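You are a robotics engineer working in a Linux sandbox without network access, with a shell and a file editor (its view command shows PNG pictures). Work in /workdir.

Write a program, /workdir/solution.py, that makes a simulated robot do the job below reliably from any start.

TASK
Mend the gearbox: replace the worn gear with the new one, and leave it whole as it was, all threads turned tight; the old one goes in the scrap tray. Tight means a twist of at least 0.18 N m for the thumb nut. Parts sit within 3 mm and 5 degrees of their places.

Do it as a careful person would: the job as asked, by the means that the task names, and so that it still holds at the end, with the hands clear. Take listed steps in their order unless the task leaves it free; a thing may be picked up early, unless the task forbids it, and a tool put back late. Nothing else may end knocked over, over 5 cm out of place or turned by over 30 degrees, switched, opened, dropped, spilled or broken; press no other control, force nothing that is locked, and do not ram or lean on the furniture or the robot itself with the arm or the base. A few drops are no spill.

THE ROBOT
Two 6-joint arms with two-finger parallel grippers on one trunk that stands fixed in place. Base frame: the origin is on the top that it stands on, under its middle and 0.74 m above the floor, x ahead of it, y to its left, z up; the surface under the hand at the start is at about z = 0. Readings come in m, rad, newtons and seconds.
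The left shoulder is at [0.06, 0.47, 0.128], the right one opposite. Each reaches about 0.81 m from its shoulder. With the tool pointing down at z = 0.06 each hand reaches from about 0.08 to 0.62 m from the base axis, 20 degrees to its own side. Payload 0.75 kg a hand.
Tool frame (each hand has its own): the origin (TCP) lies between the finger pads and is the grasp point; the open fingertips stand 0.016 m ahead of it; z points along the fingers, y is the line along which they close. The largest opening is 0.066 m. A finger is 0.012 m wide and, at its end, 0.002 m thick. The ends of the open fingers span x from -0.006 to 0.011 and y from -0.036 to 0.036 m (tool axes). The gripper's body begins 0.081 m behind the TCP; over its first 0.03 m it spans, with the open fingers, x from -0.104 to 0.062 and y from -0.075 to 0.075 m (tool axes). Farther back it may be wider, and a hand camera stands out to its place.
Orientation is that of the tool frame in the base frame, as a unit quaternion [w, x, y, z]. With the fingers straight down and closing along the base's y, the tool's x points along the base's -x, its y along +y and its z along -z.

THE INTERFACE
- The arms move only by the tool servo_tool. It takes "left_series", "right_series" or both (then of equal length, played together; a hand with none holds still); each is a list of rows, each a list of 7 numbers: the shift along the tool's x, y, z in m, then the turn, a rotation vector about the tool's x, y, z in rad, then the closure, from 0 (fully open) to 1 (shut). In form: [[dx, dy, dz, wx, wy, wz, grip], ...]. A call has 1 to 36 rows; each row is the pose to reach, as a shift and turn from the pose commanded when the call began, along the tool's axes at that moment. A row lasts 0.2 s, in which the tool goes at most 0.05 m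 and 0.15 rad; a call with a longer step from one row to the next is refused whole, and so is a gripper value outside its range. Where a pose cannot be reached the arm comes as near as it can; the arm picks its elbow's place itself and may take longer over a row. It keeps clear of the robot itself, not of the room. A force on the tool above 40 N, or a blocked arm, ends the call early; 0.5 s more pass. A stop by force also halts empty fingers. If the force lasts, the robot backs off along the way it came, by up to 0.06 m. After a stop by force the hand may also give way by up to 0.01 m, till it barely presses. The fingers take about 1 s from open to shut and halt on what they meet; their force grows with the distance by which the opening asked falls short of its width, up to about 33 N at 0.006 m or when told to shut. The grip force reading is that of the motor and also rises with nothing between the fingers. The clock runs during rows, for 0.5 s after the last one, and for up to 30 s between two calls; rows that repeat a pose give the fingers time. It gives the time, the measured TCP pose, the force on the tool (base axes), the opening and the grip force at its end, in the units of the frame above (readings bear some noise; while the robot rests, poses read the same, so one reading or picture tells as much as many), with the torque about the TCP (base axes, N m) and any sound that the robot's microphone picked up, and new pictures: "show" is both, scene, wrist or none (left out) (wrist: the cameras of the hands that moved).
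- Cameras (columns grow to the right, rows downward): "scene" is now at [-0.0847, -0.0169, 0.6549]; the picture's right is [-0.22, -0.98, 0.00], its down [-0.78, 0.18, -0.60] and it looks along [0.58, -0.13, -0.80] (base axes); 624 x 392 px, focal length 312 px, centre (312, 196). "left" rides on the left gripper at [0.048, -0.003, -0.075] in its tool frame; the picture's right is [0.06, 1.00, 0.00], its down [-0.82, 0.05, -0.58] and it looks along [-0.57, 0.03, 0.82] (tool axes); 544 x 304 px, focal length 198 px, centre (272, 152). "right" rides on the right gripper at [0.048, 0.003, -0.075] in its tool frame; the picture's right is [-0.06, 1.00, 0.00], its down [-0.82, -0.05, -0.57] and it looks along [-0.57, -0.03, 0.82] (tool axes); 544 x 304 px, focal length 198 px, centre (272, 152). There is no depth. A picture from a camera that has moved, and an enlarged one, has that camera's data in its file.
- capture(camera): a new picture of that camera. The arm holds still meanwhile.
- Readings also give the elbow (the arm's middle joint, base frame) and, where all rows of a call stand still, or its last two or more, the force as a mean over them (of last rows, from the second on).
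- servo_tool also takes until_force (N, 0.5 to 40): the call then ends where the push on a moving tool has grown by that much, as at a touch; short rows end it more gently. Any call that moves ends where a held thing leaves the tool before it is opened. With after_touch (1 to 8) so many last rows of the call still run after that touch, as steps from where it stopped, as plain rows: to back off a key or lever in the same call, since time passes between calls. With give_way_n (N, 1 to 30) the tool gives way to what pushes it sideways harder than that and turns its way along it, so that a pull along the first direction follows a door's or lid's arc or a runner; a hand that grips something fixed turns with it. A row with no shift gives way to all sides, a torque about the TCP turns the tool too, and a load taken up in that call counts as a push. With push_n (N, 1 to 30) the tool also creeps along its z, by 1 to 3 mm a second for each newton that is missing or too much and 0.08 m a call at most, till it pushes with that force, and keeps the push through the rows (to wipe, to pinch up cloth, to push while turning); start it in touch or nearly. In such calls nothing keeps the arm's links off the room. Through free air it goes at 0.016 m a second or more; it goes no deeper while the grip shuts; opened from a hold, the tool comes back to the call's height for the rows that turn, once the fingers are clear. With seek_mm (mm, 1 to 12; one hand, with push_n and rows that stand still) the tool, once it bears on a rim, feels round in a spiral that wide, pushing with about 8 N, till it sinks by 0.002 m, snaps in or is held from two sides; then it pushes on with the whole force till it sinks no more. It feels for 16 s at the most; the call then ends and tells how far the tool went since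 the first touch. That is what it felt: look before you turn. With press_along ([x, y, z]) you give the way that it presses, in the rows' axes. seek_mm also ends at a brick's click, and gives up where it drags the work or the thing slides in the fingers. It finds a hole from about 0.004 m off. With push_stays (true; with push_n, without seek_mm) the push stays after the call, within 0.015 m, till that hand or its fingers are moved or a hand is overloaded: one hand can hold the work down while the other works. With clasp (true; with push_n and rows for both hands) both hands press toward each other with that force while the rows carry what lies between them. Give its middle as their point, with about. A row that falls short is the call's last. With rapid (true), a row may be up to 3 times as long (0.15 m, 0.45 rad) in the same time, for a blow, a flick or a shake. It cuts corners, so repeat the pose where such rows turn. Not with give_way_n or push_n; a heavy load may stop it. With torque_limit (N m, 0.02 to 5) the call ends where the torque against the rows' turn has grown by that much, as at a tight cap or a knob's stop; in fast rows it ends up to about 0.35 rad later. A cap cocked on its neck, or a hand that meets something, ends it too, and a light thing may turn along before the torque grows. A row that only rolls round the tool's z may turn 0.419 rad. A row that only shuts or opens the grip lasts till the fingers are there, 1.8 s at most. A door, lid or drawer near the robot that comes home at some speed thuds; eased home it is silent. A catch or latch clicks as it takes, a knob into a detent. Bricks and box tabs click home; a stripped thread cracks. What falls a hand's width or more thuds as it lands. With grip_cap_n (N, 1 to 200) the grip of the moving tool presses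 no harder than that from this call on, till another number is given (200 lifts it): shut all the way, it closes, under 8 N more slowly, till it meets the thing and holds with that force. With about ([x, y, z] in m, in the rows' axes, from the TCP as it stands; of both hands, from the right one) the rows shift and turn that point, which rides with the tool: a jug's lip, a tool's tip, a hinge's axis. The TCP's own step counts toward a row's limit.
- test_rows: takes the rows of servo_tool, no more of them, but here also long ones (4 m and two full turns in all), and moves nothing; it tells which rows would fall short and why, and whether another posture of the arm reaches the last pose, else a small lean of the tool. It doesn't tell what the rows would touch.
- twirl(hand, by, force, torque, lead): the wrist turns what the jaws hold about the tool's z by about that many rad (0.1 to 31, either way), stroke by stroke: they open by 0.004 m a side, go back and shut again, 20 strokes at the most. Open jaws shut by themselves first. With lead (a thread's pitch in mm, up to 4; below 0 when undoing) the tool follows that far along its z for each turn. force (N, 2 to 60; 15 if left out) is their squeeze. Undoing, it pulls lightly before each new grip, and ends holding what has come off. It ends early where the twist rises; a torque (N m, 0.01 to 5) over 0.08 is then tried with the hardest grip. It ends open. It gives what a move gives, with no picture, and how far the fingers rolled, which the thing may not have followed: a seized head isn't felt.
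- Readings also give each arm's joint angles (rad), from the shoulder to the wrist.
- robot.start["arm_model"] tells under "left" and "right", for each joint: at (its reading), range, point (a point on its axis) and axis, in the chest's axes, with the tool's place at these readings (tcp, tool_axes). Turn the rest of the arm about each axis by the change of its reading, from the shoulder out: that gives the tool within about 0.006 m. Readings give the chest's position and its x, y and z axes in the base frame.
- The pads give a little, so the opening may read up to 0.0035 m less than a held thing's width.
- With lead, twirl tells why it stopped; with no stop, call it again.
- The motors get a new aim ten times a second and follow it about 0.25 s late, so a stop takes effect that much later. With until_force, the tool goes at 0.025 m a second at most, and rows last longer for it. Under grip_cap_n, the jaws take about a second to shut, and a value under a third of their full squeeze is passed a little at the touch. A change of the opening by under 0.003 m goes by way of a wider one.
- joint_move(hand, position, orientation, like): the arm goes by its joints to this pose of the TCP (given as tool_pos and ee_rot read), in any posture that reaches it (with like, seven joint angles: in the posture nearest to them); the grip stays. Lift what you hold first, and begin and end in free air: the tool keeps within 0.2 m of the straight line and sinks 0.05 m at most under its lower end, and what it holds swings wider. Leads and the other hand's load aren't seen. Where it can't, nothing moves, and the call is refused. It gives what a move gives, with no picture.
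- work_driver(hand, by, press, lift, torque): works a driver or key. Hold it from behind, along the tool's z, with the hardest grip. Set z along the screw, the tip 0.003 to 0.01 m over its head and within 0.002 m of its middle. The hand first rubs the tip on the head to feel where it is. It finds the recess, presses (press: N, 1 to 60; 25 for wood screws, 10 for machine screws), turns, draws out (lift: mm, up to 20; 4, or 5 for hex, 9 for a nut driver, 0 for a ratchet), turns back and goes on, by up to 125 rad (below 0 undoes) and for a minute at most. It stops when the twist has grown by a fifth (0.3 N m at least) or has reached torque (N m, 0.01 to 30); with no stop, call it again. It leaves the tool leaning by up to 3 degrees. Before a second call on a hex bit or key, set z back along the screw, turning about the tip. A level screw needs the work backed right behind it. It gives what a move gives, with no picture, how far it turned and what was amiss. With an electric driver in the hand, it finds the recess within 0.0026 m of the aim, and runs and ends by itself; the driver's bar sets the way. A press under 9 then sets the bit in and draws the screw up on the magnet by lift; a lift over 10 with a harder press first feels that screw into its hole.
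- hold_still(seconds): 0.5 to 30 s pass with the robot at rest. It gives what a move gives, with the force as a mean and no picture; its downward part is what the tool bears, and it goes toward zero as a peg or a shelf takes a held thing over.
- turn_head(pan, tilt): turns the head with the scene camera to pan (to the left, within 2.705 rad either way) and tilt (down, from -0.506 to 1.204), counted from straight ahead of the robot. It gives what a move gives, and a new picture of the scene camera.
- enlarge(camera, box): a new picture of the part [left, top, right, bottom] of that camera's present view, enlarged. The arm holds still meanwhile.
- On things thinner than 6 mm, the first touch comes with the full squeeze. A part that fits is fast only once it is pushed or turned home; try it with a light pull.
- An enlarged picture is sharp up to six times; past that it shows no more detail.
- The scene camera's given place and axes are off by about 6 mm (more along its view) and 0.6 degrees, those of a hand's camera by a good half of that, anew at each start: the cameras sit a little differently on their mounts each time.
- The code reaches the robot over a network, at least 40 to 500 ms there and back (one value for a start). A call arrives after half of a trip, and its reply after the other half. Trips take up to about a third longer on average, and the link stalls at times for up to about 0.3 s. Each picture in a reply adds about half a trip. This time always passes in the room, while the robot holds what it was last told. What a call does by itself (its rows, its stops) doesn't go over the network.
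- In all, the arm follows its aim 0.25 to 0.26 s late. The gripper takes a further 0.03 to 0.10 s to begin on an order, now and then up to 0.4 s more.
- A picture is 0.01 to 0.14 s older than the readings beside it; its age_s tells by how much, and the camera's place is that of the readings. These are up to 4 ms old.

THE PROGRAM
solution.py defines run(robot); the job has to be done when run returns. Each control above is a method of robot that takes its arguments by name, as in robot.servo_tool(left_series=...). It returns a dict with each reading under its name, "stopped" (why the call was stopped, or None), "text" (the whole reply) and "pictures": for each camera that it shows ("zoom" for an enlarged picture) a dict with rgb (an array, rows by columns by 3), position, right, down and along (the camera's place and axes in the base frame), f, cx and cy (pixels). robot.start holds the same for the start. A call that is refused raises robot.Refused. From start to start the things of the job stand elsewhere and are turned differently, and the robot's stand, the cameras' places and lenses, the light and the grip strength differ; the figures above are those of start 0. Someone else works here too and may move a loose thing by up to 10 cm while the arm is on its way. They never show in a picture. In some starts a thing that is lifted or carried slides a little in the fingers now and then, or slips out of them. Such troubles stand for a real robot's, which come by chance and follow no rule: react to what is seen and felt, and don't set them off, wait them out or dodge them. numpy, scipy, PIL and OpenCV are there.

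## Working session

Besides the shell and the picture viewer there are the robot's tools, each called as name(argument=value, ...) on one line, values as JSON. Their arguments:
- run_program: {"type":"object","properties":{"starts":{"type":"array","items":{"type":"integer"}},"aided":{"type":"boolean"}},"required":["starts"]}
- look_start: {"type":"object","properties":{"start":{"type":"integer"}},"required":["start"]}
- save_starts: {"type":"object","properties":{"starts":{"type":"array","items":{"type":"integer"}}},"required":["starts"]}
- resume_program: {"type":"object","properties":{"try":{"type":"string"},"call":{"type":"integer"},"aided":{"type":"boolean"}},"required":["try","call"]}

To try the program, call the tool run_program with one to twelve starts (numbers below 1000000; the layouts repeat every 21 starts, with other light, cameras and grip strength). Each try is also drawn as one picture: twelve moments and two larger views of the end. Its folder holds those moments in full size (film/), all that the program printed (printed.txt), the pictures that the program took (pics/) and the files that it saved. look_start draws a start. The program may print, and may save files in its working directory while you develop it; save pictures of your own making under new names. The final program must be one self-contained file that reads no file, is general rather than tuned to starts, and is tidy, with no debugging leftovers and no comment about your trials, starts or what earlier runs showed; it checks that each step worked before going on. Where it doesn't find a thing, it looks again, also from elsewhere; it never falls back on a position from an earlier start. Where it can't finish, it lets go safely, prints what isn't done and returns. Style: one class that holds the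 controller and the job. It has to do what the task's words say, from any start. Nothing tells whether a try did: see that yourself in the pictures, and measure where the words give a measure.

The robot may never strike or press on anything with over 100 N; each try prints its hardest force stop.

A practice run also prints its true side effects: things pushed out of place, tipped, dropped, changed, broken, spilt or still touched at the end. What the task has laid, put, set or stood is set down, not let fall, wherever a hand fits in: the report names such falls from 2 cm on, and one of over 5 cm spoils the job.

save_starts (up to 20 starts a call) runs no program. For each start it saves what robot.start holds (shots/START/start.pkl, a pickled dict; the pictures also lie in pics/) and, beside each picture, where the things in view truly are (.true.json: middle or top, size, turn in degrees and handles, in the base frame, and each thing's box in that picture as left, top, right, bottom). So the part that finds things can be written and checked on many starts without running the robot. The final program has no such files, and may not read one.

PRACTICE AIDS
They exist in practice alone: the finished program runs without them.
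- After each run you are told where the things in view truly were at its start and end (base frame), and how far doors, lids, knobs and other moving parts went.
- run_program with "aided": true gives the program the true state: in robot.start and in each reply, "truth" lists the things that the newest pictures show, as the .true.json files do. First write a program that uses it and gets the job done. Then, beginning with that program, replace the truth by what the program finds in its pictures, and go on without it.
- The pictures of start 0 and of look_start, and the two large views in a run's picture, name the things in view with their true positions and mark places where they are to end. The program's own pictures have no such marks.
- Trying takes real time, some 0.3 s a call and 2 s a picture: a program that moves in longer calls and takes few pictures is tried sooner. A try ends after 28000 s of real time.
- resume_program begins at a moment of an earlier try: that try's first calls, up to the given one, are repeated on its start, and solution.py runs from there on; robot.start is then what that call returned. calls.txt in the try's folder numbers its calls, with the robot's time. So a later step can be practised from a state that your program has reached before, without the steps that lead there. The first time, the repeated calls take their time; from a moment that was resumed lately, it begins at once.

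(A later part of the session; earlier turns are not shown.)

```bash
cd /workdir && ls -la . src tools && cat mk.sh && cat tools/full.txt && wc -l src/*.py && cat src/a_head.py
```

```text
.:
total 136
drwxr-xr-x  9 agent agent  4096 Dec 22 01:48 .
drwxr-xr-x 22 root  root   4096 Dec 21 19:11 ..
drwxr-xr-x  2 agent agent  4096 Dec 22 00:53 __pycache__
-rw-r--r--  1 agent agent     0 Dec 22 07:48 log.txt
-rw-r--r--  1 agent agent    75 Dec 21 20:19 mk.sh
drwxr-xr-x  2 agent agent  4096 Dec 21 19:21 pics
drwxr-xr-x 78 agent agent  4096 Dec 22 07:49 runs
drwxr-xr-x 19 agent agent  4096 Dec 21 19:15 shots
-rw-r--r--  1 agent agent 97296 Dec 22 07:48 solution.py
drwxr-xr-x  2 agent agent  4096 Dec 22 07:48 src
drwxr-xr-x  3 agent agent  4096 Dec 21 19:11 start0
drwxr-xr-x  2 agent agent  4096 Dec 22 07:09 tools

src:
total 112
drwxr-xr-x 2 agent agent  4096 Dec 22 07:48 .
drwxr-xr-x 9 agent agent  4096 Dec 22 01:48 ..
-rw-r--r-- 1 agent agent 11388 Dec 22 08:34 a_head.py
-rw-r--r-- 1 agent agent 16178 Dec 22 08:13 b_arm.py
-rw-r--r-- 1 agent agent 11627 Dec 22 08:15 c_eye.py
-rw-r--r-- 1 agent agent 15181 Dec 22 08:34 d_survey.py
-rw-r--r-- 1 agent agent 33988 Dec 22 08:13 e_job.py
-rw-r--r-- 1 agent agent 10304 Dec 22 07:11 z_dev.py

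tools:
total 88
drwxr-xr-x 2 agent agent 4096 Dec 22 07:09 .
drwxr-xr-x 9 agent agent 4096 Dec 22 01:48 ..
-rw-r--r-- 1 agent agent 1975 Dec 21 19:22 base.py
-rw-r--r-- 1 agent agent  600 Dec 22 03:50 col.txt
-rw-r--r-- 1 agent agent 2850 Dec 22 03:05 cs.py
-rw-r--r-- 1 agent agent 4061 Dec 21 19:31 ctl.py
-rw-r--r-- 1 agent agent 3226 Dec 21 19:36 dev.py
-rw-r--r-- 1 agent agent  444 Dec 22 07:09 dl.sh
-rw-r--r-- 1 agent agent  585 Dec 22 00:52 ed.py
-rw-r--r-- 1 agent agent 1064 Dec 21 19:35 fing.py
-rw-r--r-- 1 agent agent   76 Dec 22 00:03 full.txt
-rw-r--r-- 1 agent agent  977 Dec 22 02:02 inj1.txt
-rw-r--r-- 1 agent agent  233 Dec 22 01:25 lg.sh
-rw-r--r-- 1 agent agent 3262 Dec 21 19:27 lib.py
-rw-r--r-- 1 agent agent  628 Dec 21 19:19 mont.py
-rw-r--r-- 1 agent agent 4103 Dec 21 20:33 off.py
-rw-r--r-- 1 agent agent  714 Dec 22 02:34 pics.py
-rw-r--r-- 1 agent agent  325 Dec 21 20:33 sf.py
-rw-r--r-- 1 agent agent 1584 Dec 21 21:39 sv.py
-rw-r--r-- 1 agent agent 4145 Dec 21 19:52 vis.py
cat /workdir/src/[a-y]_*.py /workdir/src/z_dev.py - > /workdir/solution.py


def run(robot):
    s = Dev(robot)
    try: s.run()
    finally: s.dump()
  230 src/a_head.py
  300 src/b_arm.py
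  190 src/c_eye.py
  258 src/d_survey.py
  660 src/e_job.py
  189 src/z_dev.py
 1827 total
"""Replaces the worn gear of a gearbox and closes the gearbox again."""
import cv2
import numpy as np
from numpy.linalg import inv, norm
from scipy.spatial import ConvexHull
from scipy.spatial.transform import Rotation

UP = np.array([0.0, 0.0, 1.0])
FLIP = np.diag([1.0, -1.0, -1.0, 1.0])
DARK, ANY, LINE = 1, 0, 2  # Kinds of edge: darker inside, any step, thin dark line.


def frame(place=(0, 0, 0), turn=(0, 0, 0)):
    pose = np.eye(4)
    pose[:3, :3], pose[:3, 3] = Rotation.from_rotvec(turn).as_matrix(), place
    return pose


def spin(angle):
    return frame(turn=angle * UP)


def shifted(pose, shift):
    return frame(shift) @ pose


def apply(pose, points):
    return np.asarray(points, float) @ pose[:3, :3].T + pose[:3, 3]


def offset(goal, pose):
    """The shift and the rotation vector, in base axes, that take pose to goal."""
    return np.concatenate([goal[:3, 3] - pose[:3, 3], cv2.Rodrigues(goal[:3, :3] @ pose[:3, :3].T)[0][:, 0]])


def moved(pose, step):
    result = frame(pose[:3, 3] + step[:3], step[3:])
    result[:3, :3] = result[:3, :3] @ pose[:3, :3]
    return result


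def yaw(pose):
    return np.arctan2(pose[1, 0], pose[0, 0])


def tilt(pose):
    return np.arccos(np.clip(pose[2, 2], -1, 1))


def wrap(angle, period=2 * np.pi):
    return (angle + period / 2) % period - period / 2


def chain(corners, step, kind):
    """Edge samples (point, tangent, kind) along a line of corners."""
    rows = []
    for a, b in zip(np.array(corners[:-1], float), np.array(corners[1:], float)):
        count = max(1, round(norm(b - a) / step))
        rows += [[*(a + (b - a) * (i + 0.5) / count), *((b - a) / norm(b - a)), kind] for i in range(count)]
    return np.array(rows)


def loop(corners, z, step, kind=ANY):
    return chain([(x, y, z) for x, y in [*corners, corners[0]]], step, kind)


def oblong(x0, x1, y):
    return [(x0, -y), (x1, -y), (x1, y), (x0, y)]


def star(count, profile, x=0.0):
    """An outline that repeats a profile of (radius, sideways offset) count times round (x, 0)."""
    return [(x + r * np.cos(a) - s * np.sin(a), r * np.sin(a) + s * np.cos(a))
            for a in np.arange(count) * 2 * np.pi / count for r, s in profile]


def ring(radius, z, x=0.0, count=24, kind=ANY):
    return loop(star(count, [(radius / np.cos(np.pi / count), 0)], x), z, 1.0, kind)


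def placed(pose, edges):
    return np.c_[apply(pose, edges[:, :3]), edges[:, 3:6] @ pose[:3, :3].T, edges[:, 6]]


def prism(corners, z0, z1):
    return np.array([(x, y, z) for x, y in corners for z in (z0, z1)])


def drum(radius, z0, z1, x=0.0):
    return prism(star(12, [(radius, 0)], x), z0, z1)


def faces(points):
    """The planes that bound a convex solid, with a level one that blunts any ridge at its top."""
    return np.unique(np.vstack([ConvexHull(points).equations, (*UP, -points[:, 2].max())]).round(6), axis=0)


def project(view, points):
    local = (np.asarray(points, float) - view["pose"][:3, 3]) @ view["pose"][:3, :3]
    return view["centre"] + view["f"] * local[..., :2] / np.maximum(local[..., 2:], 1e-3)


def sample(image, pixels):
    """Values of an image at rows of pixel positions; zero outside it."""
    return cv2.remap(image, (pixels - 0.5).astype(np.float32), None, cv2.INTER_LINEAR)


TEETH = star(22, [(0.01935, -0.00145), (0.0212, -0.0012), (0.0233, -0.0004),
                  (0.0233, 0.0004), (0.0212, 0.0012), (0.01935, 0.00145)])
LOBES = np.array(star(12, [(0.0134, 0), (0.01185, 0.00317)]))
LID = [(x, y, 0.046) for x, y in oblong(-0.0642, 0.0642, 0.029)]
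LEANS = (0, 0.3, np.pi, 2.35, np.pi / 2, 0.8)  # The tilts at which a part comes to rest; all but two only after a fall.
GEAR = dict(
    edges=[ring(0.0075, 0.026, count=36), ring(0.0032, 0.026), ring(0.0076, 0.010)],
    teeth=[loop(TEETH, 0.010, 0.002)],
    under=[loop(TEETH, 0, 0.002), ring(0.0032, 0, count=36)],
    solids=[drum(0.0235, 0, 0.010), drum(0.0077, 0.010, 0.026)],
    seat=(0.034, 0, 0.018), entry=0.0315, pitch=np.pi / 11, width=0.015, hold=(0.002, 0, 0.029),
    middle=0.01, rim=(0.015, 0.045), leans=LEANS, falls=[(0.034, 0, 0.021), (0.02, 0, 0.016)])

# Each part in its own frame: the origin is the middle of its underside. The seat is its place in the
# housing, entry the height above that at which its bore meets the shaft, hold the point where the tool grips it,
# rim the tool's height and the width for gripping it when it has toppled, and falls the places on the
# housing at which it may come to rest after slipping out.
PARTS = {
    "thumb nut": dict(
        edges=[ring(0.0034, 0.016)],
        teeth=[loop(0.955 * LOBES, 0.016, 0.0012), loop(LOBES, 0.005, 0.0012)],
        under=[loop(LOBES, 0.005, 0.0012), ring(0.007, 0), ring(0.003, 0)],
        solids=[drum(0.0122, 0.005, 0.015), drum(0.007, 0, 0.005)],
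        seat=(0, 0, 0.058), entry=0.0133, pitch=np.pi / 6, width=0.026, hold=(0, 0, 0.019),
        tint=(-1.15, -0.01, 0.02), middle=0.01, rim=(0.0205, 0.026), leans=LEANS,
        falls=[(0, 0, 0.062)] + [(x, y, 0.058) for x in (0, 0.033, -0.033) for y in (-0.015, 0.015)]),
    "cover": dict(
        edges=[chain((LID + LID)[i:i + 2], 0.002, ANY if i % 2 else DARK) for i in range(4)] + [ring(0.004, 0.046)],
        teeth=[],
        under=[loop(oblong(-0.064, 0.064, 0.029), z, 0.002) for z in (0, 0.046)],
        solids=[prism(oblong(-0.064, 0.064, 0.029), 0, 0.046)],
        seat=(0, 0, 0.012), entry=0.015, pitch=np.pi, width=0.058, hold=(0, 0, 0.045),
        tint=(-0.9, -0.03, 0.09), middle=0.023, rim=(0.033, 0.058), leans=LEANS[:3],
        falls=[(0, 0, 0.015), (0.04, 0, 0.012)]),
    "double gear": dict(
        edges=[ring(0.0084, 0.036, count=36), ring(0.0032, 0.0362), ring(0.0086, 0.0226)],
        teeth=[loop(TEETH, 0.0226, 0.002)],
        under=[loop(TEETH, 0.013, 0.002), ring(0.0032, 0, count=36)],
        solids=[drum(0.0135, 0, 0.013), drum(0.0235, 0.013, 0.0226), drum(0.0087, 0.0226, 0.036)],
        seat=(0, 0, 0.018), entry=0.0533, pitch=np.pi / 11, width=0.017, hold=(0.002, 0, 0.0415),
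        tint=(-0.68, -0.26, 0.48), middle=0.02, rim=(0.028, 0.045), leans=LEANS, falls=[(0, 0, 0.021)]),
    "worn gear": dict(GEAR, tint=(-0.9, 0.2, -0.26)),
    "new gear": dict(GEAR, tint=(-0.15, 0, 0)),
}

# The housing's origin lies on the table under the stud; its x points away from the motor.
HOUSING = dict(
    edges=[loop(oblong(-0.0599, 0.0599, 0.0247), 0.0138, 0.002, LINE),
           loop(oblong(-0.155, 0.072, 0.036), 0.0105, 0.004, DARK),
           ring(0.0064, 0.046, -0.034), ring(0.0018, 0.050, -0.034, 16),
           ring(0.0018, 0.050, 0.034, 16), ring(0.002, 0.0718, 0, 16)],
    solids=[prism(oblong(-0.155, 0.072, 0.036), 0, 0.0102), drum(0.022, -0.152, -0.068, 0.035)[:, ::-1],
            drum(0.0135, 0.031, 0.041, -0.034), drum(0.0065, 0.016, 0.046, -0.034),
            drum(0.003, 0.016, 0.072), drum(0.003, 0.016, 0.050, 0.034)],
    tint=(-0.8, -0.02, 0.05), middle=0.02, pitch=2 * np.pi)
GEARBOX = dict(
    edges=[HOUSING["edges"][1]] + [placed(frame(PARTS[name]["seat"]), rows) for name in ("cover", "thumb nut")
                                   for rows in PARTS[name]["teeth"] or PARTS[name]["edges"][:4]],
    solids=HOUSING["solids"][:2] + [PARTS[name]["solids"][0] + PARTS[name]["seat"] for name in ("cover", "thumb nut")],
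    tint=(-1.1, -0.03, 0.09), middle=0.04, pitch=2 * np.pi)
TRAY = dict(
    edges=[loop(oblong(-0.0545, 0.0545, 0.0445), 0.028, 0.003)],
    solids=[prism(oblong(-0.055, 0.055, 0.045), 0, 0.028)],
    tint=(-0.73, 0.85, 0), middle=0.014, pitch=np.pi)
CUP = dict(
    edges=[ring(0.0438, 0.112, count=64), ring(0.0366, 0.0464, count=48), ring(0.0336, 0.0217, count=48)]
    + [ring(radius, z, count=48, kind=DARK) * (1, 1, 1, -1, -1, 1, 1) for radius, z in ((0.0412, 0.0885), (0.0387, 0.0646))],
    solids=[np.vstack([drum(0.0305, 0, 0), drum(0.043, 0.11, 0.11)]), drum(0.046, 0.11, 0.112)],
    tint=(-0.95, 0.15, -0.2), middle=0.008, pitch=0.0)
BLOCK = dict(
    edges=[loop(oblong(-0.0295, 0.0295, 0.0295), 0.008, 0.002)],
    solids=[prism(oblong(-0.0295, 0.0295, 0.0295), 0, 0.008), drum(0.004, 0.008, 0.03)],
    tint=(-0.42, 0.18, -0.26), middle=0.010, pitch=np.pi / 2)
BOARD = [(-0.21, -0.0965, 0.0), (0.21, -0.0965, 0.0), (0.21, 0.06, 0.265), (-0.21, 0.06, 0.265)]
LEAFLET = dict(
    edges=[chain(BOARD + BOARD[:1], 0.008, ANY), loop(oblong(-0.21, 0.21, 0.0965), 0, 0.012)]
    + [chain([(x, 0.088, 0.002), (x, 0.032, 0.212)], 0.006, ANY) for x in (-0.126, 0.126)],
    solids=[np.vstack([BOARD, (-0.21, 0.0965, 0), (0.21, 0.0965, 0)])],
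    walls=[np.vstack([BOARD, np.add(BOARD, (0, 0.002, 0))])],
    tint=(-0.2, 0, 0), middle=0.11, pitch=2 * np.pi, leans=(0, 0, 0.16))
SHAPES = {**PARTS, "housing": HOUSING, "gearbox": GEARBOX, "tray": TRAY, "cup": CUP, "block": BLOCK, "leaflet": LEAFLET,
          "trunk": dict(solids=[drum(0.05, 0, 0.03), np.vstack([drum(0.025, 0.03, 0.03), drum(0.025, 0.5, 0.5, -0.12)])])}

# The table's plane in cells of 2 mm.
GRID = np.dstack(np.broadcast_arrays(np.arange(0.76, -0.06, -0.002)[:, None], np.arange(0.44, -0.56, -0.002), 0.0))


class GearboxMender:
    """Controls both arms and the cameras, and does the job with them."""

    HANDS = ("left", "right")
    JOINTS = [0, 1, 3, 4, 5, 6]
    PLAY = np.array([4.0, 13.0, 4.0, 2.0, 1.5, 4.0]) * 1e-3  # How far friction keeps each joint behind its aim.
    OPENING = 0.066
    PADS = frame((0.002, 0, 0.010))
    TRIES = 9
    TOPPLED = 0.55  # From this tilt on, a part is gripped by its rim and set upright.
    TWIST = 0.28  # N m beyond the wrist's friction: well over what counts as tight, well under what strips the thread.

    def __init__(self, robot):
        self.robot, self.troubles = robot, (RuntimeError, np.linalg.LinAlgError, robot.Refused)
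        self.random = np.random.default_rng(0)
        self.arms = {hand: self.describe_arm(hand) for hand in self.HANDS}
        self.lenses = {name: self.as_view(picture) for name, picture in robot.start["pictures"].items()}
        self.q, self.reading = {}, {}
        self.note(robot.start)
        for hand, arm in self.arms.items():
            arm["mount"] = inv(self.tool(hand)) @ self.lenses[hand]["pose"]
            self.trust_reading(hand)
        self.hulls = {name: [faces(points) for points in shape["solids"]] for name, shape in SHAPES.items()}
        self.place = {"trunk": frame()}  # Where each thing that is not in a hand was last seen.
        self.held = {}  # For each hand that holds a part: its name and its pose in the tool frame.
        self.fitted = dict.fromkeys(["worn gear", "double gear", "cover", "thumb nut"], 0.0)  # Height above the seat.
        self.pan, self.scene_shift = None, np.zeros(3)
        self.pulled = np.zeros(3)  # How far the robot has moved the gearbox.
        self.lost = {}  # Where each lost thing was last known to be.
        self.patience = self.TRIES  # How many more tries the present step gets.
        self.bumped = False  # Whether an arm has met something since the obstacles were last looked at.
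        self.missed = []  # The tool's poses for the grips that have failed since the last good one.
        self.idle_twist = []  # Torque readings while the nut turned freely.
        self.turned = dict.fromkeys(PARTS, 0.0)  # How each part is, or is to be, turned in the housing.
        self.toothed = None  # The gear in the housing whose teeth were last measured.
```

```bash
cd /workdir && cat src/b_arm.py
```

```text
    # ---------------------------------------------------------------- arm model

    def describe_arm(self, hand):
        start = self.robot.start
        model = start["arm_model"][hand]
        at, limits, points, axes = (np.array(model[key])[self.JOINTS] for key in ("at", "range", "point", "axis"))
        tool = frame(np.add(model["tcp"], start["chest position"]),
                     Rotation.from_matrix(np.transpose(model["tool_axes"])).as_rotvec())
        return dict(at=at, limits=limits.T, points=points + start["chest position"], tool=tool,
                    axes=axes / norm(axes, axis=1)[:, None], closure=0.0, width=0.0, lag=np.zeros(6), mount_fit=0.4,
                    error=np.zeros(9), doubt=np.diag([0.04] * 6 + [0.004] * 3) ** 2)

    def forward(self, hand, q):
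        """The tool's pose, its Jacobian and the joints' places for these joint angles."""
        arm = self.arms[hand]
        turns = Rotation.from_rotvec(arm["axes"] * (q - arm["at"])[:, None]).as_matrix()
        link, points, axes = np.eye(4), [], []
        for point, axis, turn in zip(arm["points"], arm["axes"], turns):
            points.append(link[:3, :3] @ point + link[:3, 3])
            axes.append(link[:3, :3] @ axis)
            link[:3, :3] = link[:3, :3] @ turn
            link[:3, 3] = points[-1] - link[:3, :3] @ point
        pose, points, axes = link @ arm["tool"], np.array(points), np.array(axes).T
        levers = (pose[:3, 3] - points).T
        return pose, np.vstack([axes[[1, 2, 0]] * levers[[2, 0, 1]] - axes[[2, 0, 1]] * levers[[1, 2, 0]], axes]), points

    def inverse(self, hand, goal, q):
        low, high = self.arms[hand]["limits"] + [[0, 0, 0.25, 0, 0, -9], [0, 0, 0, 0, 0, 9]]
        for _ in range(30):
            pose, jacobian, _ = self.forward(hand, q)
            miss = offset(goal, pose)
            if np.abs(miss).max() < 1e-5:
                break
            step = np.linalg.solve(jacobian.T @ jacobian + 1e-5 * np.eye(6), jacobian.T @ miss)
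            q = np.clip(q + step * min(1, 0.4 / np.abs(step).max()), low, high)
        return q

    def tool(self, hand, q=None):
        """Where the tool truly is at these joint readings, as far as the cameras have told."""
        error = self.arms[hand]["error"]
        return shifted(self.forward(hand, (self.q[hand] if q is None else q) + error[:6])[0], error[6:])

    def joints_for(self, hand, goal, near=None):
        """The joint readings that put the tool at goal, or as near as it comes."""
        arm = self.arms[hand]
        seed = arm["at"] if near is None else near
        q = self.inverse(hand, shifted(goal, -arm["error"][6:]), seed + arm["error"][:6]) - arm["error"][:6]
        if near is None:
            q[5] = wrap(q[5])
        return np.clip(q, *arm["limits"])

    def reaches(self, hand, goal):
        if norm(apply(goal, (0, 0, -0.2)) - self.arms[hand]["error"][6:] - self.shoulder(hand)) > 0.607:
            return False
        return np.abs(offset(goal, self.tool(hand, self.joints_for(hand, goal)))).max() < 0.001

    def learn_error(self, hand, rows, miss, noise, point):
        """Kalman update of the joints' offsets from some rows of the offset of a point fixed to the tool."""
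        arm = self.arms[hand]
        pose, jacobian, _ = self.forward(hand, self.q[hand] + arm["error"][:6])
        jacobian[:3] += np.cross(jacobian[3:].T, point - pose[:3, 3]).T
        effect = np.hstack([jacobian, np.eye(6, 3)])[rows]
        gain = arm["doubt"] @ effect.T @ inv(effect @ arm["doubt"] @ effect.T + np.diag(noise) ** 2)
        arm["error"] += gain @ miss
        arm["doubt"] -= gain @ effect @ arm["doubt"]

    def trust_reading(self, hand):
        """Whatever the tool's true lean, its place is within some millimetres of the reading."""
        place = self.tool(hand)[:3, 3]
        self.learn_error(hand, [0, 1, 2], self.forward(hand, self.q[hand])[0][:3, 3] - place, [0.006] * 3, place)

    def shoulder(self, hand):
        return self.arms[hand]["points"][1]

    def outward(self, hand, point):
        way = (point - self.shoulder(hand)) * (1, 1, 0)
        return way / norm(way)

    def facing(self, hand, point):
        """The level frame at a point whose x points at the shoulder, as the unrolled tool's x does."""
        way = self.outward(hand, point)
        return frame(point, np.arctan2(-way[1], -way[0]) * UP)

    def leaned(self, hand, pose, angle):
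        """The tool's pose with the fingers leaned away from the shoulder, about their pads."""
        turn = angle * np.cross(self.outward(hand, pose[:3, 3]), UP)
        return moved(pose @ self.PADS, np.r_[0, 0, 0, turn]) @ inv(self.PADS)

    def clearance(self, hand, q, skip=(), tips=True):
        """How far the arm stays from the table and the known things on it; with tips, also the fingertips and their load."""
        pose, (_, shoulder, elbow, _, wrist, _) = self.tool(hand, q), self.forward(hand, q)[2]
        bend = moved(frame(), np.r_[0, 0, 0, -0.197 * np.cross(UP, self.outward(hand, wrist))])
        corner = shoulder + 0.98 * apply(bend, elbow - shoulder)
        links = [(shoulder, corner, 0.022), (corner, elbow, 0.035), (elbow, wrist, 0.03),
                 (wrist, apply(pose, (0, 0, -0.11)), 0.035)]
        side = max(self.gap(hand), 0.03) / 2
        body = [(-0.094, 0, -0.095), (-0.094, 0, -0.125), (-0.055, 0, -0.095), (0.052, 0, -0.085)]
        body += [(x, y, -0.095) for x in (-0.02, 0.02) for y in (-0.065, -0.03, 0.03, 0.065)]
        body += [(0.003, s * (side + y), z) for s in (-1, 1) for y, z in ((0.012, -0.05), (0.002, -0.02))]
        body += [(0.003, s * (side - 0.006), 0.004) for s in (-1, 1) if tips]
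        balls = [np.c_[np.linspace(a, b, 10), np.full(10, radius)] for a, b, radius in links]
        balls.append(np.c_[apply(pose, body), np.full(len(body), 0.012)])
        if tips and hand in self.held:
            name, grasp = self.held[hand]
            corners = np.vstack(PARTS[name]["solids"])
            corners = apply(pose @ grasp, np.vstack([corners * (x, 1, 1) for x in (0, 0.5, 1)]))
            balls.append(np.c_[corners, np.zeros(len(corners))])
        balls = np.vstack(balls)
        room = np.minimum(self.distances(balls[:, :3], self.place.keys() - set(skip)), balls[:, 2] + 0.02)
        return (room - balls[:, 3]).min()

    def distances(self, points, names):
        room = np.ones(len(points))
        for name in names:
            local = apply(inv(self.place[name]), points)
            for planes in self.hulls[name]:
                room = np.minimum(room, (local @ planes[:, :3].T + planes[:, 3]).max(1))
        return room

    # ---------------------------------------------------------------- motion

    def note(self, reply):
        self.reading = reply
        for hand in self.HANDS:
            w, x, y, z = reply[hand + "_ee_rot"]
            pose = frame(reply[hand + "_tool_pos"], Rotation.from_quat([x, y, z, w]).as_rotvec())
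            self.q[hand] = self.inverse(hand, pose, np.array(reply[hand + "_joint angles"])[self.JOINTS])

    def gap(self, hand):
        return self.reading[hand + "_finger_gap"]

    def play(self, hand, path, touch=False, **options):
        """Runs through joint readings, aiming ahead of each joint by as much as its friction holds it back.

        With touch, the tool may be held short by something, and is then known to press on it."""
        arm, lag = self.arms[hand], np.zeros(6)
        path = list(path)
        while path:
            start = self.q[hand]
            last, aim, rows = start, start + arm["lag"], []
            origin, reached = inv(self.forward(hand, aim)[0]), np.zeros(6)
            while path and len(rows) < 30:
                going = np.abs(path[0] - last) > 0.15 * self.PLAY + 2e-4
                lag = np.where(going, np.sign(path[0] - last) * self.PLAY, lag)
                last = np.where(going, path.pop(0), last)
                step = offset(origin @ self.forward(hand, last + lag)[0], np.eye(4))
                if norm(step[3:]) > 2.6 and rows:
                    path.insert(0, last)
                    break
                count = int(max(norm((step - reached)[:3]) / 0.048, norm((step - reached)[3:]) / 0.145)) + 1
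                rows += [[*row, arm["closure"]] for row in np.linspace(reached, step, count + 1)[1:].tolist()]
                aim, reached = last + lag, step
            self.note(self.robot.servo_tool(**{hand + "_series": rows}, **options))
            arm["lag"] = aim - self.q[hand]
            if self.reading["stopped"]:
                arm["lag"] = np.zeros(6)
                return False
            if not touch:
                went = np.abs(self.q[hand] - start) > 0.003
                arm["lag"] = np.where(went, lag, np.clip(arm["lag"], -self.PLAY, self.PLAY))
        return True

    def line(self, hand, q, goal, step):
        """Joint readings along a straight line from q to goal, easing in and out."""
        start = self.tool(hand, q)
        way = offset(goal, start)
        count = int(1.5 * max(norm(way[:3]) / step, norm(way[3:]) / 0.11)) + 1
        path = [q]
        for share in np.linspace(0, 1, count + 1)[1:]:
            path.append(self.joints_for(hand, moved(start, way * share ** 2 * (3 - 2 * share)), path[-1]))
        return path[1:]

    def swing(self, hand, start, end):
        """Joint readings along an even change of all joints, easing in and out."""
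        poses = [self.tool(hand, q) for q in np.linspace(start, end, 13)]
        steps = np.array([offset(b, a) for a, b in zip(poses, poses[1:])])
        count = int(18 * max(norm(steps[:, :3], axis=1).max() / 0.035, norm(steps[:, 3:], axis=1).max() / 0.125)) + 1
        return [start + (end - start) * share ** 2 * (3 - 2 * share) for share in np.linspace(0, 1, count + 1)[1:]]

    def slide(self, hand, goal, step=0.02, **options):
        return self.play(hand, self.line(hand, self.q[hand], goal, step), **options)

    def rise(self, hand, height, step=0.02, **options):
        return self.slide(hand, shifted(self.tool(hand), height * UP), step, **options)

    def lifted(self, hand, q, height):
        """The joint readings with the tool raised to a height, and leaned as far as its reach demands."""
        pose = self.tool(hand, q)
        if height <= pose[2, 3]:
            return q
        for lean in np.arange(0, 1.3, 0.1):
            goal = self.leaned(hand, shifted(pose, (height - pose[2, 3]) * UP), lean)
            if self.reaches(hand, goal):
                break
        return self.joints_for(hand, goal, q)

    def room_along(self, hand, corners, least):
        """The room on a way through these joint readings, or some value below least. A load is kept from over the cup."""
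        ends, room = np.array([self.tool(hand, q)[:3, 3] for q in (corners[0], corners[-1])]), 1.0
        way = np.vstack([np.linspace(a, b, int(np.abs((b - a) / (1, 1, 1, 3, 3, 5)).max() / 0.04) + 2)
                         for a, b in zip(corners, corners[1:])])
        for q in self.random.permutation(way):
            place = self.tool(hand, q)[:3, 3]
            if norm((place - ends) * (4, 4, 1), axis=1).min() > 0.03:
                room = min(room, self.clearance(hand, q))
                if hand in self.held and "cup" in self.place:
                    room = min(room, max(0.008, norm((place - self.place["cup"][:3, 3])[:2]) - 0.05))
            if room < least:
                break
        return room

    def route(self, hand, start, end):
        """The lowest way up, across and down that is clear of the things. Gives the room on it and its corners."""
        best = (-1.0, None)
        for height in np.arange(min(self.tool(hand, q)[2, 3] for q in (start, end)), 0.42, 0.015):
            a, b = self.lifted(hand, start, height), self.lifted(hand, end, height)
            for via in ([], [np.r_[b[0], a[1:]]], [np.r_[a[0], b[1:]]]):
                corners = [start, a, *via, b, end]
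                room = self.room_along(hand, corners, best[0] + 0.002)
                if room >= best[0] + 0.002:
                    best = room, corners
                if best[0] > 0.017:
                    return best
        return best

    def travel(self, hand, goal):
        room, corners = self.route(hand, self.q[hand], self.joints_for(hand, goal))
        if room < -0.008:
            raise RuntimeError(f"the {hand} arm has no free way")
        if not self.play(hand, [q for a, b in zip(corners, corners[1:]) for q in self.swing(hand, a, b)]):
            self.patience, self.bumped = self.patience - 2, True
            raise RuntimeError(f"the {hand} arm was stopped on its way")

    def home(self, hand):
        place = self.shoulder(hand) * (1, 0.87, 0) + (0.33, 0, 0.24 if hand == "left" else 0.34)
        return self.facing(hand, place) @ FLIP

    def retire(self, hand):
        """Takes an arm out of the way of the other one and of the scene camera."""
        if norm(offset(self.home(hand), self.tool(hand))[:3]) < 0.04:
            return
        if len(self.place) == 1:
            raised = self.lifted(hand, self.q[hand], self.home(hand)[2, 3])
            self.play(hand, self.swing(hand, self.q[hand], raised))
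        self.travel(hand, self.home(hand))

    def make_way(self, hand=None):
        """Retires the arms other than this one."""
        for side in self.HANDS:
            if side != hand:
                self.retire(side)

    def trim(self, hand, point, shift, turn=0.0, lifter=2, **options):
        """Shifts a point that rides with the tool a little: sideways by the wrist, which has little friction,
        and up or down by one more joint.

        A brief roll on the way makes the robot solve its own pose afresh, and so more exactly."""
        pose, jacobian, _ = self.forward(hand, self.q[hand] + self.arms[hand]["error"][:6])
        jacobian[:3] += np.cross(jacobian[3:].T, point - pose[:3, 3]).T
        aims, joints = ([0, 1, 2, 5], [lifter, 3, 4, 5]) if shift[2] else ([0, 1, 5], [3, 4, 5])
        step, rows = np.zeros(6), int(abs(shift[2]) / 0.004) + 1
        step[joints] = np.linalg.solve(jacobian[np.ix_(aims, joints)], np.r_[shift, 0, 0, turn][aims])
        path = self.q[hand] + np.outer(np.minimum(np.arange(1, rows + 2) / rows, 1), step)
        path[-2, 5] += 0.04
        return self.play(hand, path, **options)

    def settle(self, hand, goal, point=(0, 0, 0), leeway=0.002):
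        """Brings the tool to goal, most exactly at a point given in the tool frame. Leeway is that of the height."""
        for attempt in range(8):
            pose = self.tool(hand)
            miss, turn = apply(goal, point) - apply(pose, point), offset(goal, pose)[3:]
            miss[2] *= abs(miss[2]) > leeway * (0.75 if attempt < 4 else 2)
            if attempt < 2 and (norm(miss[:2]) > 0.004 or abs(miss[2]) > 0.008 or norm(turn[:2]) > 0.025):
                self.slide(hand, goal, 0.012)
            elif norm(miss[:2]) > 0.0008 or abs(miss[2]) > leeway or abs(turn[2]) > 0.02:
                gain = max(0.4, 1 - 0.0006 / (norm(miss[:2]) + 1e-9))
                self.trim(hand, apply(pose, point), miss * (gain, gain, 0.7), turn[2])
            else:
                break
            if self.reading["stopped"]:
                raise RuntimeError(f"the {hand} hand has met something")

    def jaws(self, hand, opening, force=None):
        """Opens the fingers to a width, or with a force shuts them on what lies between them."""
        arm = self.arms[hand]
        if np.any(np.abs(arm["lag"]) > 1.2 * self.PLAY):
            self.play(hand, [self.q[hand]])
        arm["closure"] = float(np.clip(1 - opening / self.OPENING, 0, 1))
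        row = [0, 0, 0, 0, 0, 0, arm["closure"]]
        self.note(self.robot.servo_tool(**{hand + "_series": [row]}, **({"grip_cap_n": force} if force else {})))

    def grip(self, hand, width, force):
        """Shuts the fingers. Tells whether they met something of this width."""
        self.arms[hand]["width"] = width
        self.jaws(hand, 0, force)
        return self.holds(hand)

    def holds(self, hand):
        return abs(self.gap(hand) + 0.001 - self.arms[hand]["width"]) < 0.004
```

```bash
cd /workdir && cat src/c_eye.py
```

```text
    # ---------------------------------------------------------------- pictures

    @staticmethod
    def as_view(picture):
        axes = np.transpose([picture[key] for key in ("right", "down", "along")])
        rgb = picture["rgb"].astype(np.float32)
        return dict(rgb=rgb, f=picture["f"], centre=np.array([picture["cx"], picture["cy"]], float),
                    pose=frame(picture["position"], Rotation.from_matrix(axes).as_rotvec()),
                    tone=np.log(rgb.mean(2) + 12), fingers=[])

    def finger_shapes(self, hand):
        side = self.gap(hand) / 2 + 0.0004
        corners = np.array([(-0.0025, side, 0.016), (0.0075, side, 0.016), (0.0075, side + 0.002, 0.016),
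                            (-0.0025, side + 0.002, 0.016), (-0.011, side, -0.045), (0.024, side + 0.016, -0.045),
                            (0.010, side, -0.045), (0.024, side + 0.03, -0.045), (-0.011, side + 0.03, -0.045)])
        return [apply(self.tool(hand), corners * (1, s, 1)) for s in (-1, 1)]

    def look(self, camera, points=None):
        """A new picture, enlarged to what surrounds the points if any are given."""
        lens = self.lenses[camera]
        if camera in self.HANDS:
            lens["pose"] = self.tool(camera) @ self.arms[camera]["mount"]
        size = np.array(lens["tone"].shape[::-1])
        box = np.array([[0, 0], size])
        if points is not None:
            pixels = np.clip(project(lens, points), 0, size)
            half = size / 2 * np.clip((np.ptp(pixels, axis=0) / size).max(), 1 / 6, 1)
            middle = np.clip((pixels.min(0) + pixels.max(0)) / 2, half, size - half)
            box = np.array([middle - half, middle + half]).round()
        if np.ptp(box[:, 0]) > 0.9 * size[0]:
            view = self.as_view(self.robot.capture(camera=camera)["pictures"][camera])
        else:
            view = self.as_view(self.robot.enlarge(camera=camera, box=box.astype(int).ravel().tolist())["pictures"]["zoom"])
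        return dict(view, pose=lens["pose"], fingers=self.finger_shapes(camera) if camera in self.HANDS else [])

    def surround(self, name, pose, margin):
        corners = apply(pose, np.vstack(SHAPES[name]["solids"]))
        return np.vstack([corners + margin * way for way in np.vstack([np.eye(3)[:2], -np.eye(3)[:2]])])

    @staticmethod
    def unhidden(view, bodies, margin=0.0015):
        """A mask of the pixels that none of these bodies covers."""
        mask = np.ones(view["tone"].shape, np.uint8)
        mask[:2], mask[-2:], mask[:, :2], mask[:, -2:] = 0, 0, 0, 0
        for points in bodies:
            outline = cv2.convexHull(np.clip(project(view, points), -9000, 9000).astype(np.int32))
            rim = margin * view["f"] / norm(points - view["pose"][:3, 3], axis=1).max()
            cv2.fillConvexPoly(mask, outline, 0)
            cv2.polylines(mask, [outline], True, 0, int(2 * rim) + 1)
        return mask.astype(np.float32)

    @staticmethod
    def visible(edges, hulls, eye):
        """The edge samples that the thing's own solids leave in view. Only outlines keep their dark side."""
        points, seen = edges[:, :3], np.ones(len(edges), bool)
        for planes in hulls:
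            height, slope = points @ planes[:, :3].T + planes[:, 3] + 0.0004, (eye - points) @ planes[:, :3].T
            crossing = -height / np.where(np.abs(slope) < 1e-9, 1e-9, slope)
            enter, leave = np.where(slope < 0, crossing, 0).max(1), np.where(slope >= 0, crossing, 1).min(1)
            seen &= np.maximum(enter, 0) >= leave
        edges = edges.copy()
        near_side = (np.cross(edges[:, 3:6], UP) * (eye - points)).sum(1) > 0
        edges[near_side & (edges[:, 6] == DARK), 6] = ANY
        return edges[seen]

    @staticmethod
    def imaged(view, edges, pose):
        """The edge samples' pixels, their outward normals, and how far a step of the pose moves them that way."""
        points = apply(pose, edges[:, :3])
        pixels = project(view, points)
        along = project(view, points + 1e-5 * edges[:, 3:6] @ pose[:3, :3].T) - pixels
        normals = along[:, ::-1] * (-1, 1) / (norm(along, axis=1)[:, None] + 1e-12)
        push = np.stack([((project(view, points + 1e-6 * way) - pixels) * normals).sum(1) / 1e-6
                         for way in np.eye(3)], 1)
        return pixels, normals, np.hstack([push, np.cross(points - pose[:3, 3], push)])

    def search(self, view, mask, edges, pose, spread):
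        """Tries many poses within spread of pose, from blurred to sharp, and gives the best matching one."""
        scale = view["f"] / norm(pose[:3, 3] - view["pose"][:3, 3])
        edges = edges[self.random.permutation(len(edges))[:160]]
        _, normals, slopes = self.imaged(view, edges, pose)
        effect = slopes.T @ slopes / len(edges)
        coarse = max(1.2, 0.05 * scale * norm(edges[:, :3].std(0)))
        cells = np.sqrt(np.linalg.det(np.eye(6) + effect * np.outer(spread, spread) * (1.2 / coarse) ** 2))
        steps = self.random.uniform(-1, 1, (int(np.clip(10 * cells, 600, 30000)), 6)) * spread
        steps[0] = 0
        arms = edges[:, :3] @ pose[:3, :3].T
        for blur in np.geomspace(coarse, np.clip(0.0003 * scale, 0.8, coarse), 6)[[0, 0, 1, 2, 3, 4, 5]]:
            smooth = cv2.GaussianBlur(view["tone"], (0, 0), blur)
            field = np.dstack(np.gradient(smooth)[::-1]) * 2.5 * blur
            field *= (mask / (norm(field, axis=2) + 0.08))[..., None]
            score = []
            for batch in np.array_split(steps, len(steps) // 3000 + 1):
                turns = Rotation.from_rotvec(batch[:, 3:]).as_matrix().transpose(0, 2, 1)
                found = sample(field, project(view, arms @ turns + (pose[:3, 3] + batch[:, :3])[:, None]))
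                across, strength = (found * normals).sum(2), np.hypot(found[..., 0], found[..., 1]) + 1e-6
                score.append(np.where(edges[:, 6] == DARK, across, 2 * across ** 2 / strength - strength).mean(1))
            best = steps[np.argsort(-np.concatenate(score))[:30]]
            jitter = np.linalg.cholesky(inv(effect * (2 / blur) ** 2 + np.diag((4 / spread) ** 2)))
            steps = np.repeat(best, 30, 0) + self.random.normal(size=(900, 6)) @ jitter.T
            steps[::30] = best
        return moved(pose, best[0])

    @staticmethod
    def edge_offsets(view, edges, pixels, normals, reach, width):
        """For each sample, how far along its normal the nearest clear edge lies; NaN where there is none."""
        smooth = cv2.GaussianBlur(view["tone"], (0, 0), 0.7)
        across = np.arange(-reach - width, reach + width + 1)[None, :, None] * normals[:, None]
        tones = sum(sample(smooth, (pixels + side * normals[:, ::-1] * (1, -1))[:, None] + across)
                    for side in (-1.2, 0, 1.2)) / 3
        step = np.gradient(tones, axis=1)[:, width:-width]
        tones = cv2.GaussianBlur(tones, (0, 1), width * 0.35, sigmaY=1e-3)
        inner, middle, outer = tones[:, :-2 * width], tones[:, width:-width], tones[:, 2 * width:]
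        groove = ((inner + outer) / 2 - middle - 0.25 * np.abs(inner - outer)) / 2
        clear = np.where(edges[:, 6:] == LINE, groove, np.where(edges[:, 6:] == DARK, step, np.abs(step)))
        a, b, c = clear[:, :-2], clear[:, 1:-1], clear[:, 2:]
        places = np.arange(1 - reach, reach)
        peaks = np.where((b >= c) & (b > a), b, 0)
        pick = np.arange(len(edges)), np.argmax(np.minimum(peaks, 0.1) * np.exp(-(places / reach) ** 2) + 0.05 * peaks, 1)
        fine = np.clip(0.5 * (a - c)[pick] / np.minimum((a - 2 * b + c)[pick], -1e-9), -0.5, 0.5)
        return np.where(peaks[pick] > 0.012, places[pick[1]] + fine, np.nan)

    def match(self, view, edges, hulls, guess, spread, hidden=()):
        """Fits a thing's edges to a picture. Gives its pose and the share of the edges that were found there.

        Spread tells how far the guess may be off: sideways, in height, in tilt and in yaw."""
        spread = np.array(spread)[[0, 0, 1, 2, 2, 3]]
        mask = self.unhidden(view, [*view["fingers"], *hidden])

        def shown(pose):
            some = self.visible(edges, hulls, apply(inv(pose), view["pose"][:3, 3])) if hulls else edges
            return some[sample(mask, project(view, apply(pose, some[:, :3]))[None])[0] > 0.99] if len(some) else some

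        some = shown(guess)
        if len(some) < 15:
            return guess, 0.0
        middle = np.r_[some[:, :3].mean(0), 0, 0, 0, 0]
        there, back = frame(middle[:3]), frame(-middle[:3])
        pose = self.search(view, mask, some - middle, guess @ there, spread)
        scale = view["f"] / norm(pose[:3, 3] - view["pose"][:3, 3])
        for span in (0.0009, 0.0007, 0.0005, 0.0005, 0.0005):
            some, reach = shown(pose @ back) - middle, max(3, round(span * scale))
            if len(some) < 15:
                return guess, 0.0
            pixels, normals, slopes = self.imaged(view, some, pose)
            misses = self.edge_offsets(view, some, pixels, normals, reach, int(np.clip(0.0014 * scale, 2, 12)))
            found, soft, step = np.isfinite(misses), max(0.5, 0.2 * reach), np.zeros(6)
            slopes, misses, drift = slopes[found], misses[found], offset(pose, guess @ there)
            for _ in range(4):
                weighed = slopes.T * 0.3 / (soft * (1 + ((misses - slopes @ step) / soft) ** 2)) ** 2
                step = np.linalg.solve(weighed @ slopes + np.diag((2 / spread) ** 2),
                                       weighed @ misses - drift * (2 / spread) ** 2)
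            pose = moved(pose, step)
        return pose @ back, np.sum(np.abs(misses - slopes @ step) < max(0.8, 0.0002 * scale)) / len(some)

    @staticmethod
    def best(match, spreads, good):
        """The best of the matches within ever wider spreads, up to the first one that is good."""
        best = match(spreads[0])
        for spread in spreads[1:]:
            if best[1] < good:
                best = max(best, match(spread), key=lambda fit: fit[1] + 0.03 * (fit is best))
        return best

    def match_shape(self, view, name, guess, spread, hidden=()):
        shape = SHAPES[name]
        below = "under" in shape and self.aspect(name, guess, view) < 0
        edges = shape["under"] if below else shape["edges"] + shape.get("teeth", [])
        hulls = [faces(points) for points in shape["walls"]] if "walls" in shape else self.hulls[name]
        return self.match(view, np.vstack(edges), hulls, guess, spread, hidden)

    def calibrate(self, hand):
        """Finds where the hand's camera truly sits from where it sees the open fingertips, unless that is sure."""
        arm = self.arms[hand]
        if arm["mount_fit"] > 0.65:
            return
        self.jaws(hand, self.OPENING)
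        side = self.OPENING / 2 + 0.0004
        tip = np.array([(0.0152, side + 0.0083, -0.012), (0.0075, side + 0.0016, 0.016), (0.0075, side, 0.016),
                        (-0.0025, side, 0.016), (-0.0054, side, -0.005)])
        edges = np.vstack([chain(tip[i:i + 2], 0.0012, DARK) for i in (0, 2, 3)]
                          + [chain(tip[i:i + 2][::-1] * (1, -1, 1), 0.0012, DARK) for i in (0, 2, 3)])
        pose = self.tool(hand)
        view = self.look(hand, apply(pose, [(x, y, 0.005) for x in (-0.03, 0.03) for y in (-0.052, 0.052)]))
        view["fingers"] = []
        seen, share = self.best(lambda spread: self.match(view, edges, None, pose, spread),
                                [(reach, reach, 0.008, 0.008) for reach in (0.008, 0.011, 0.014)], 0.8)
        if share > arm["mount_fit"]:
            arm.update(mount=inv(seen) @ pose @ arm["mount"], mount_fit=share)
```

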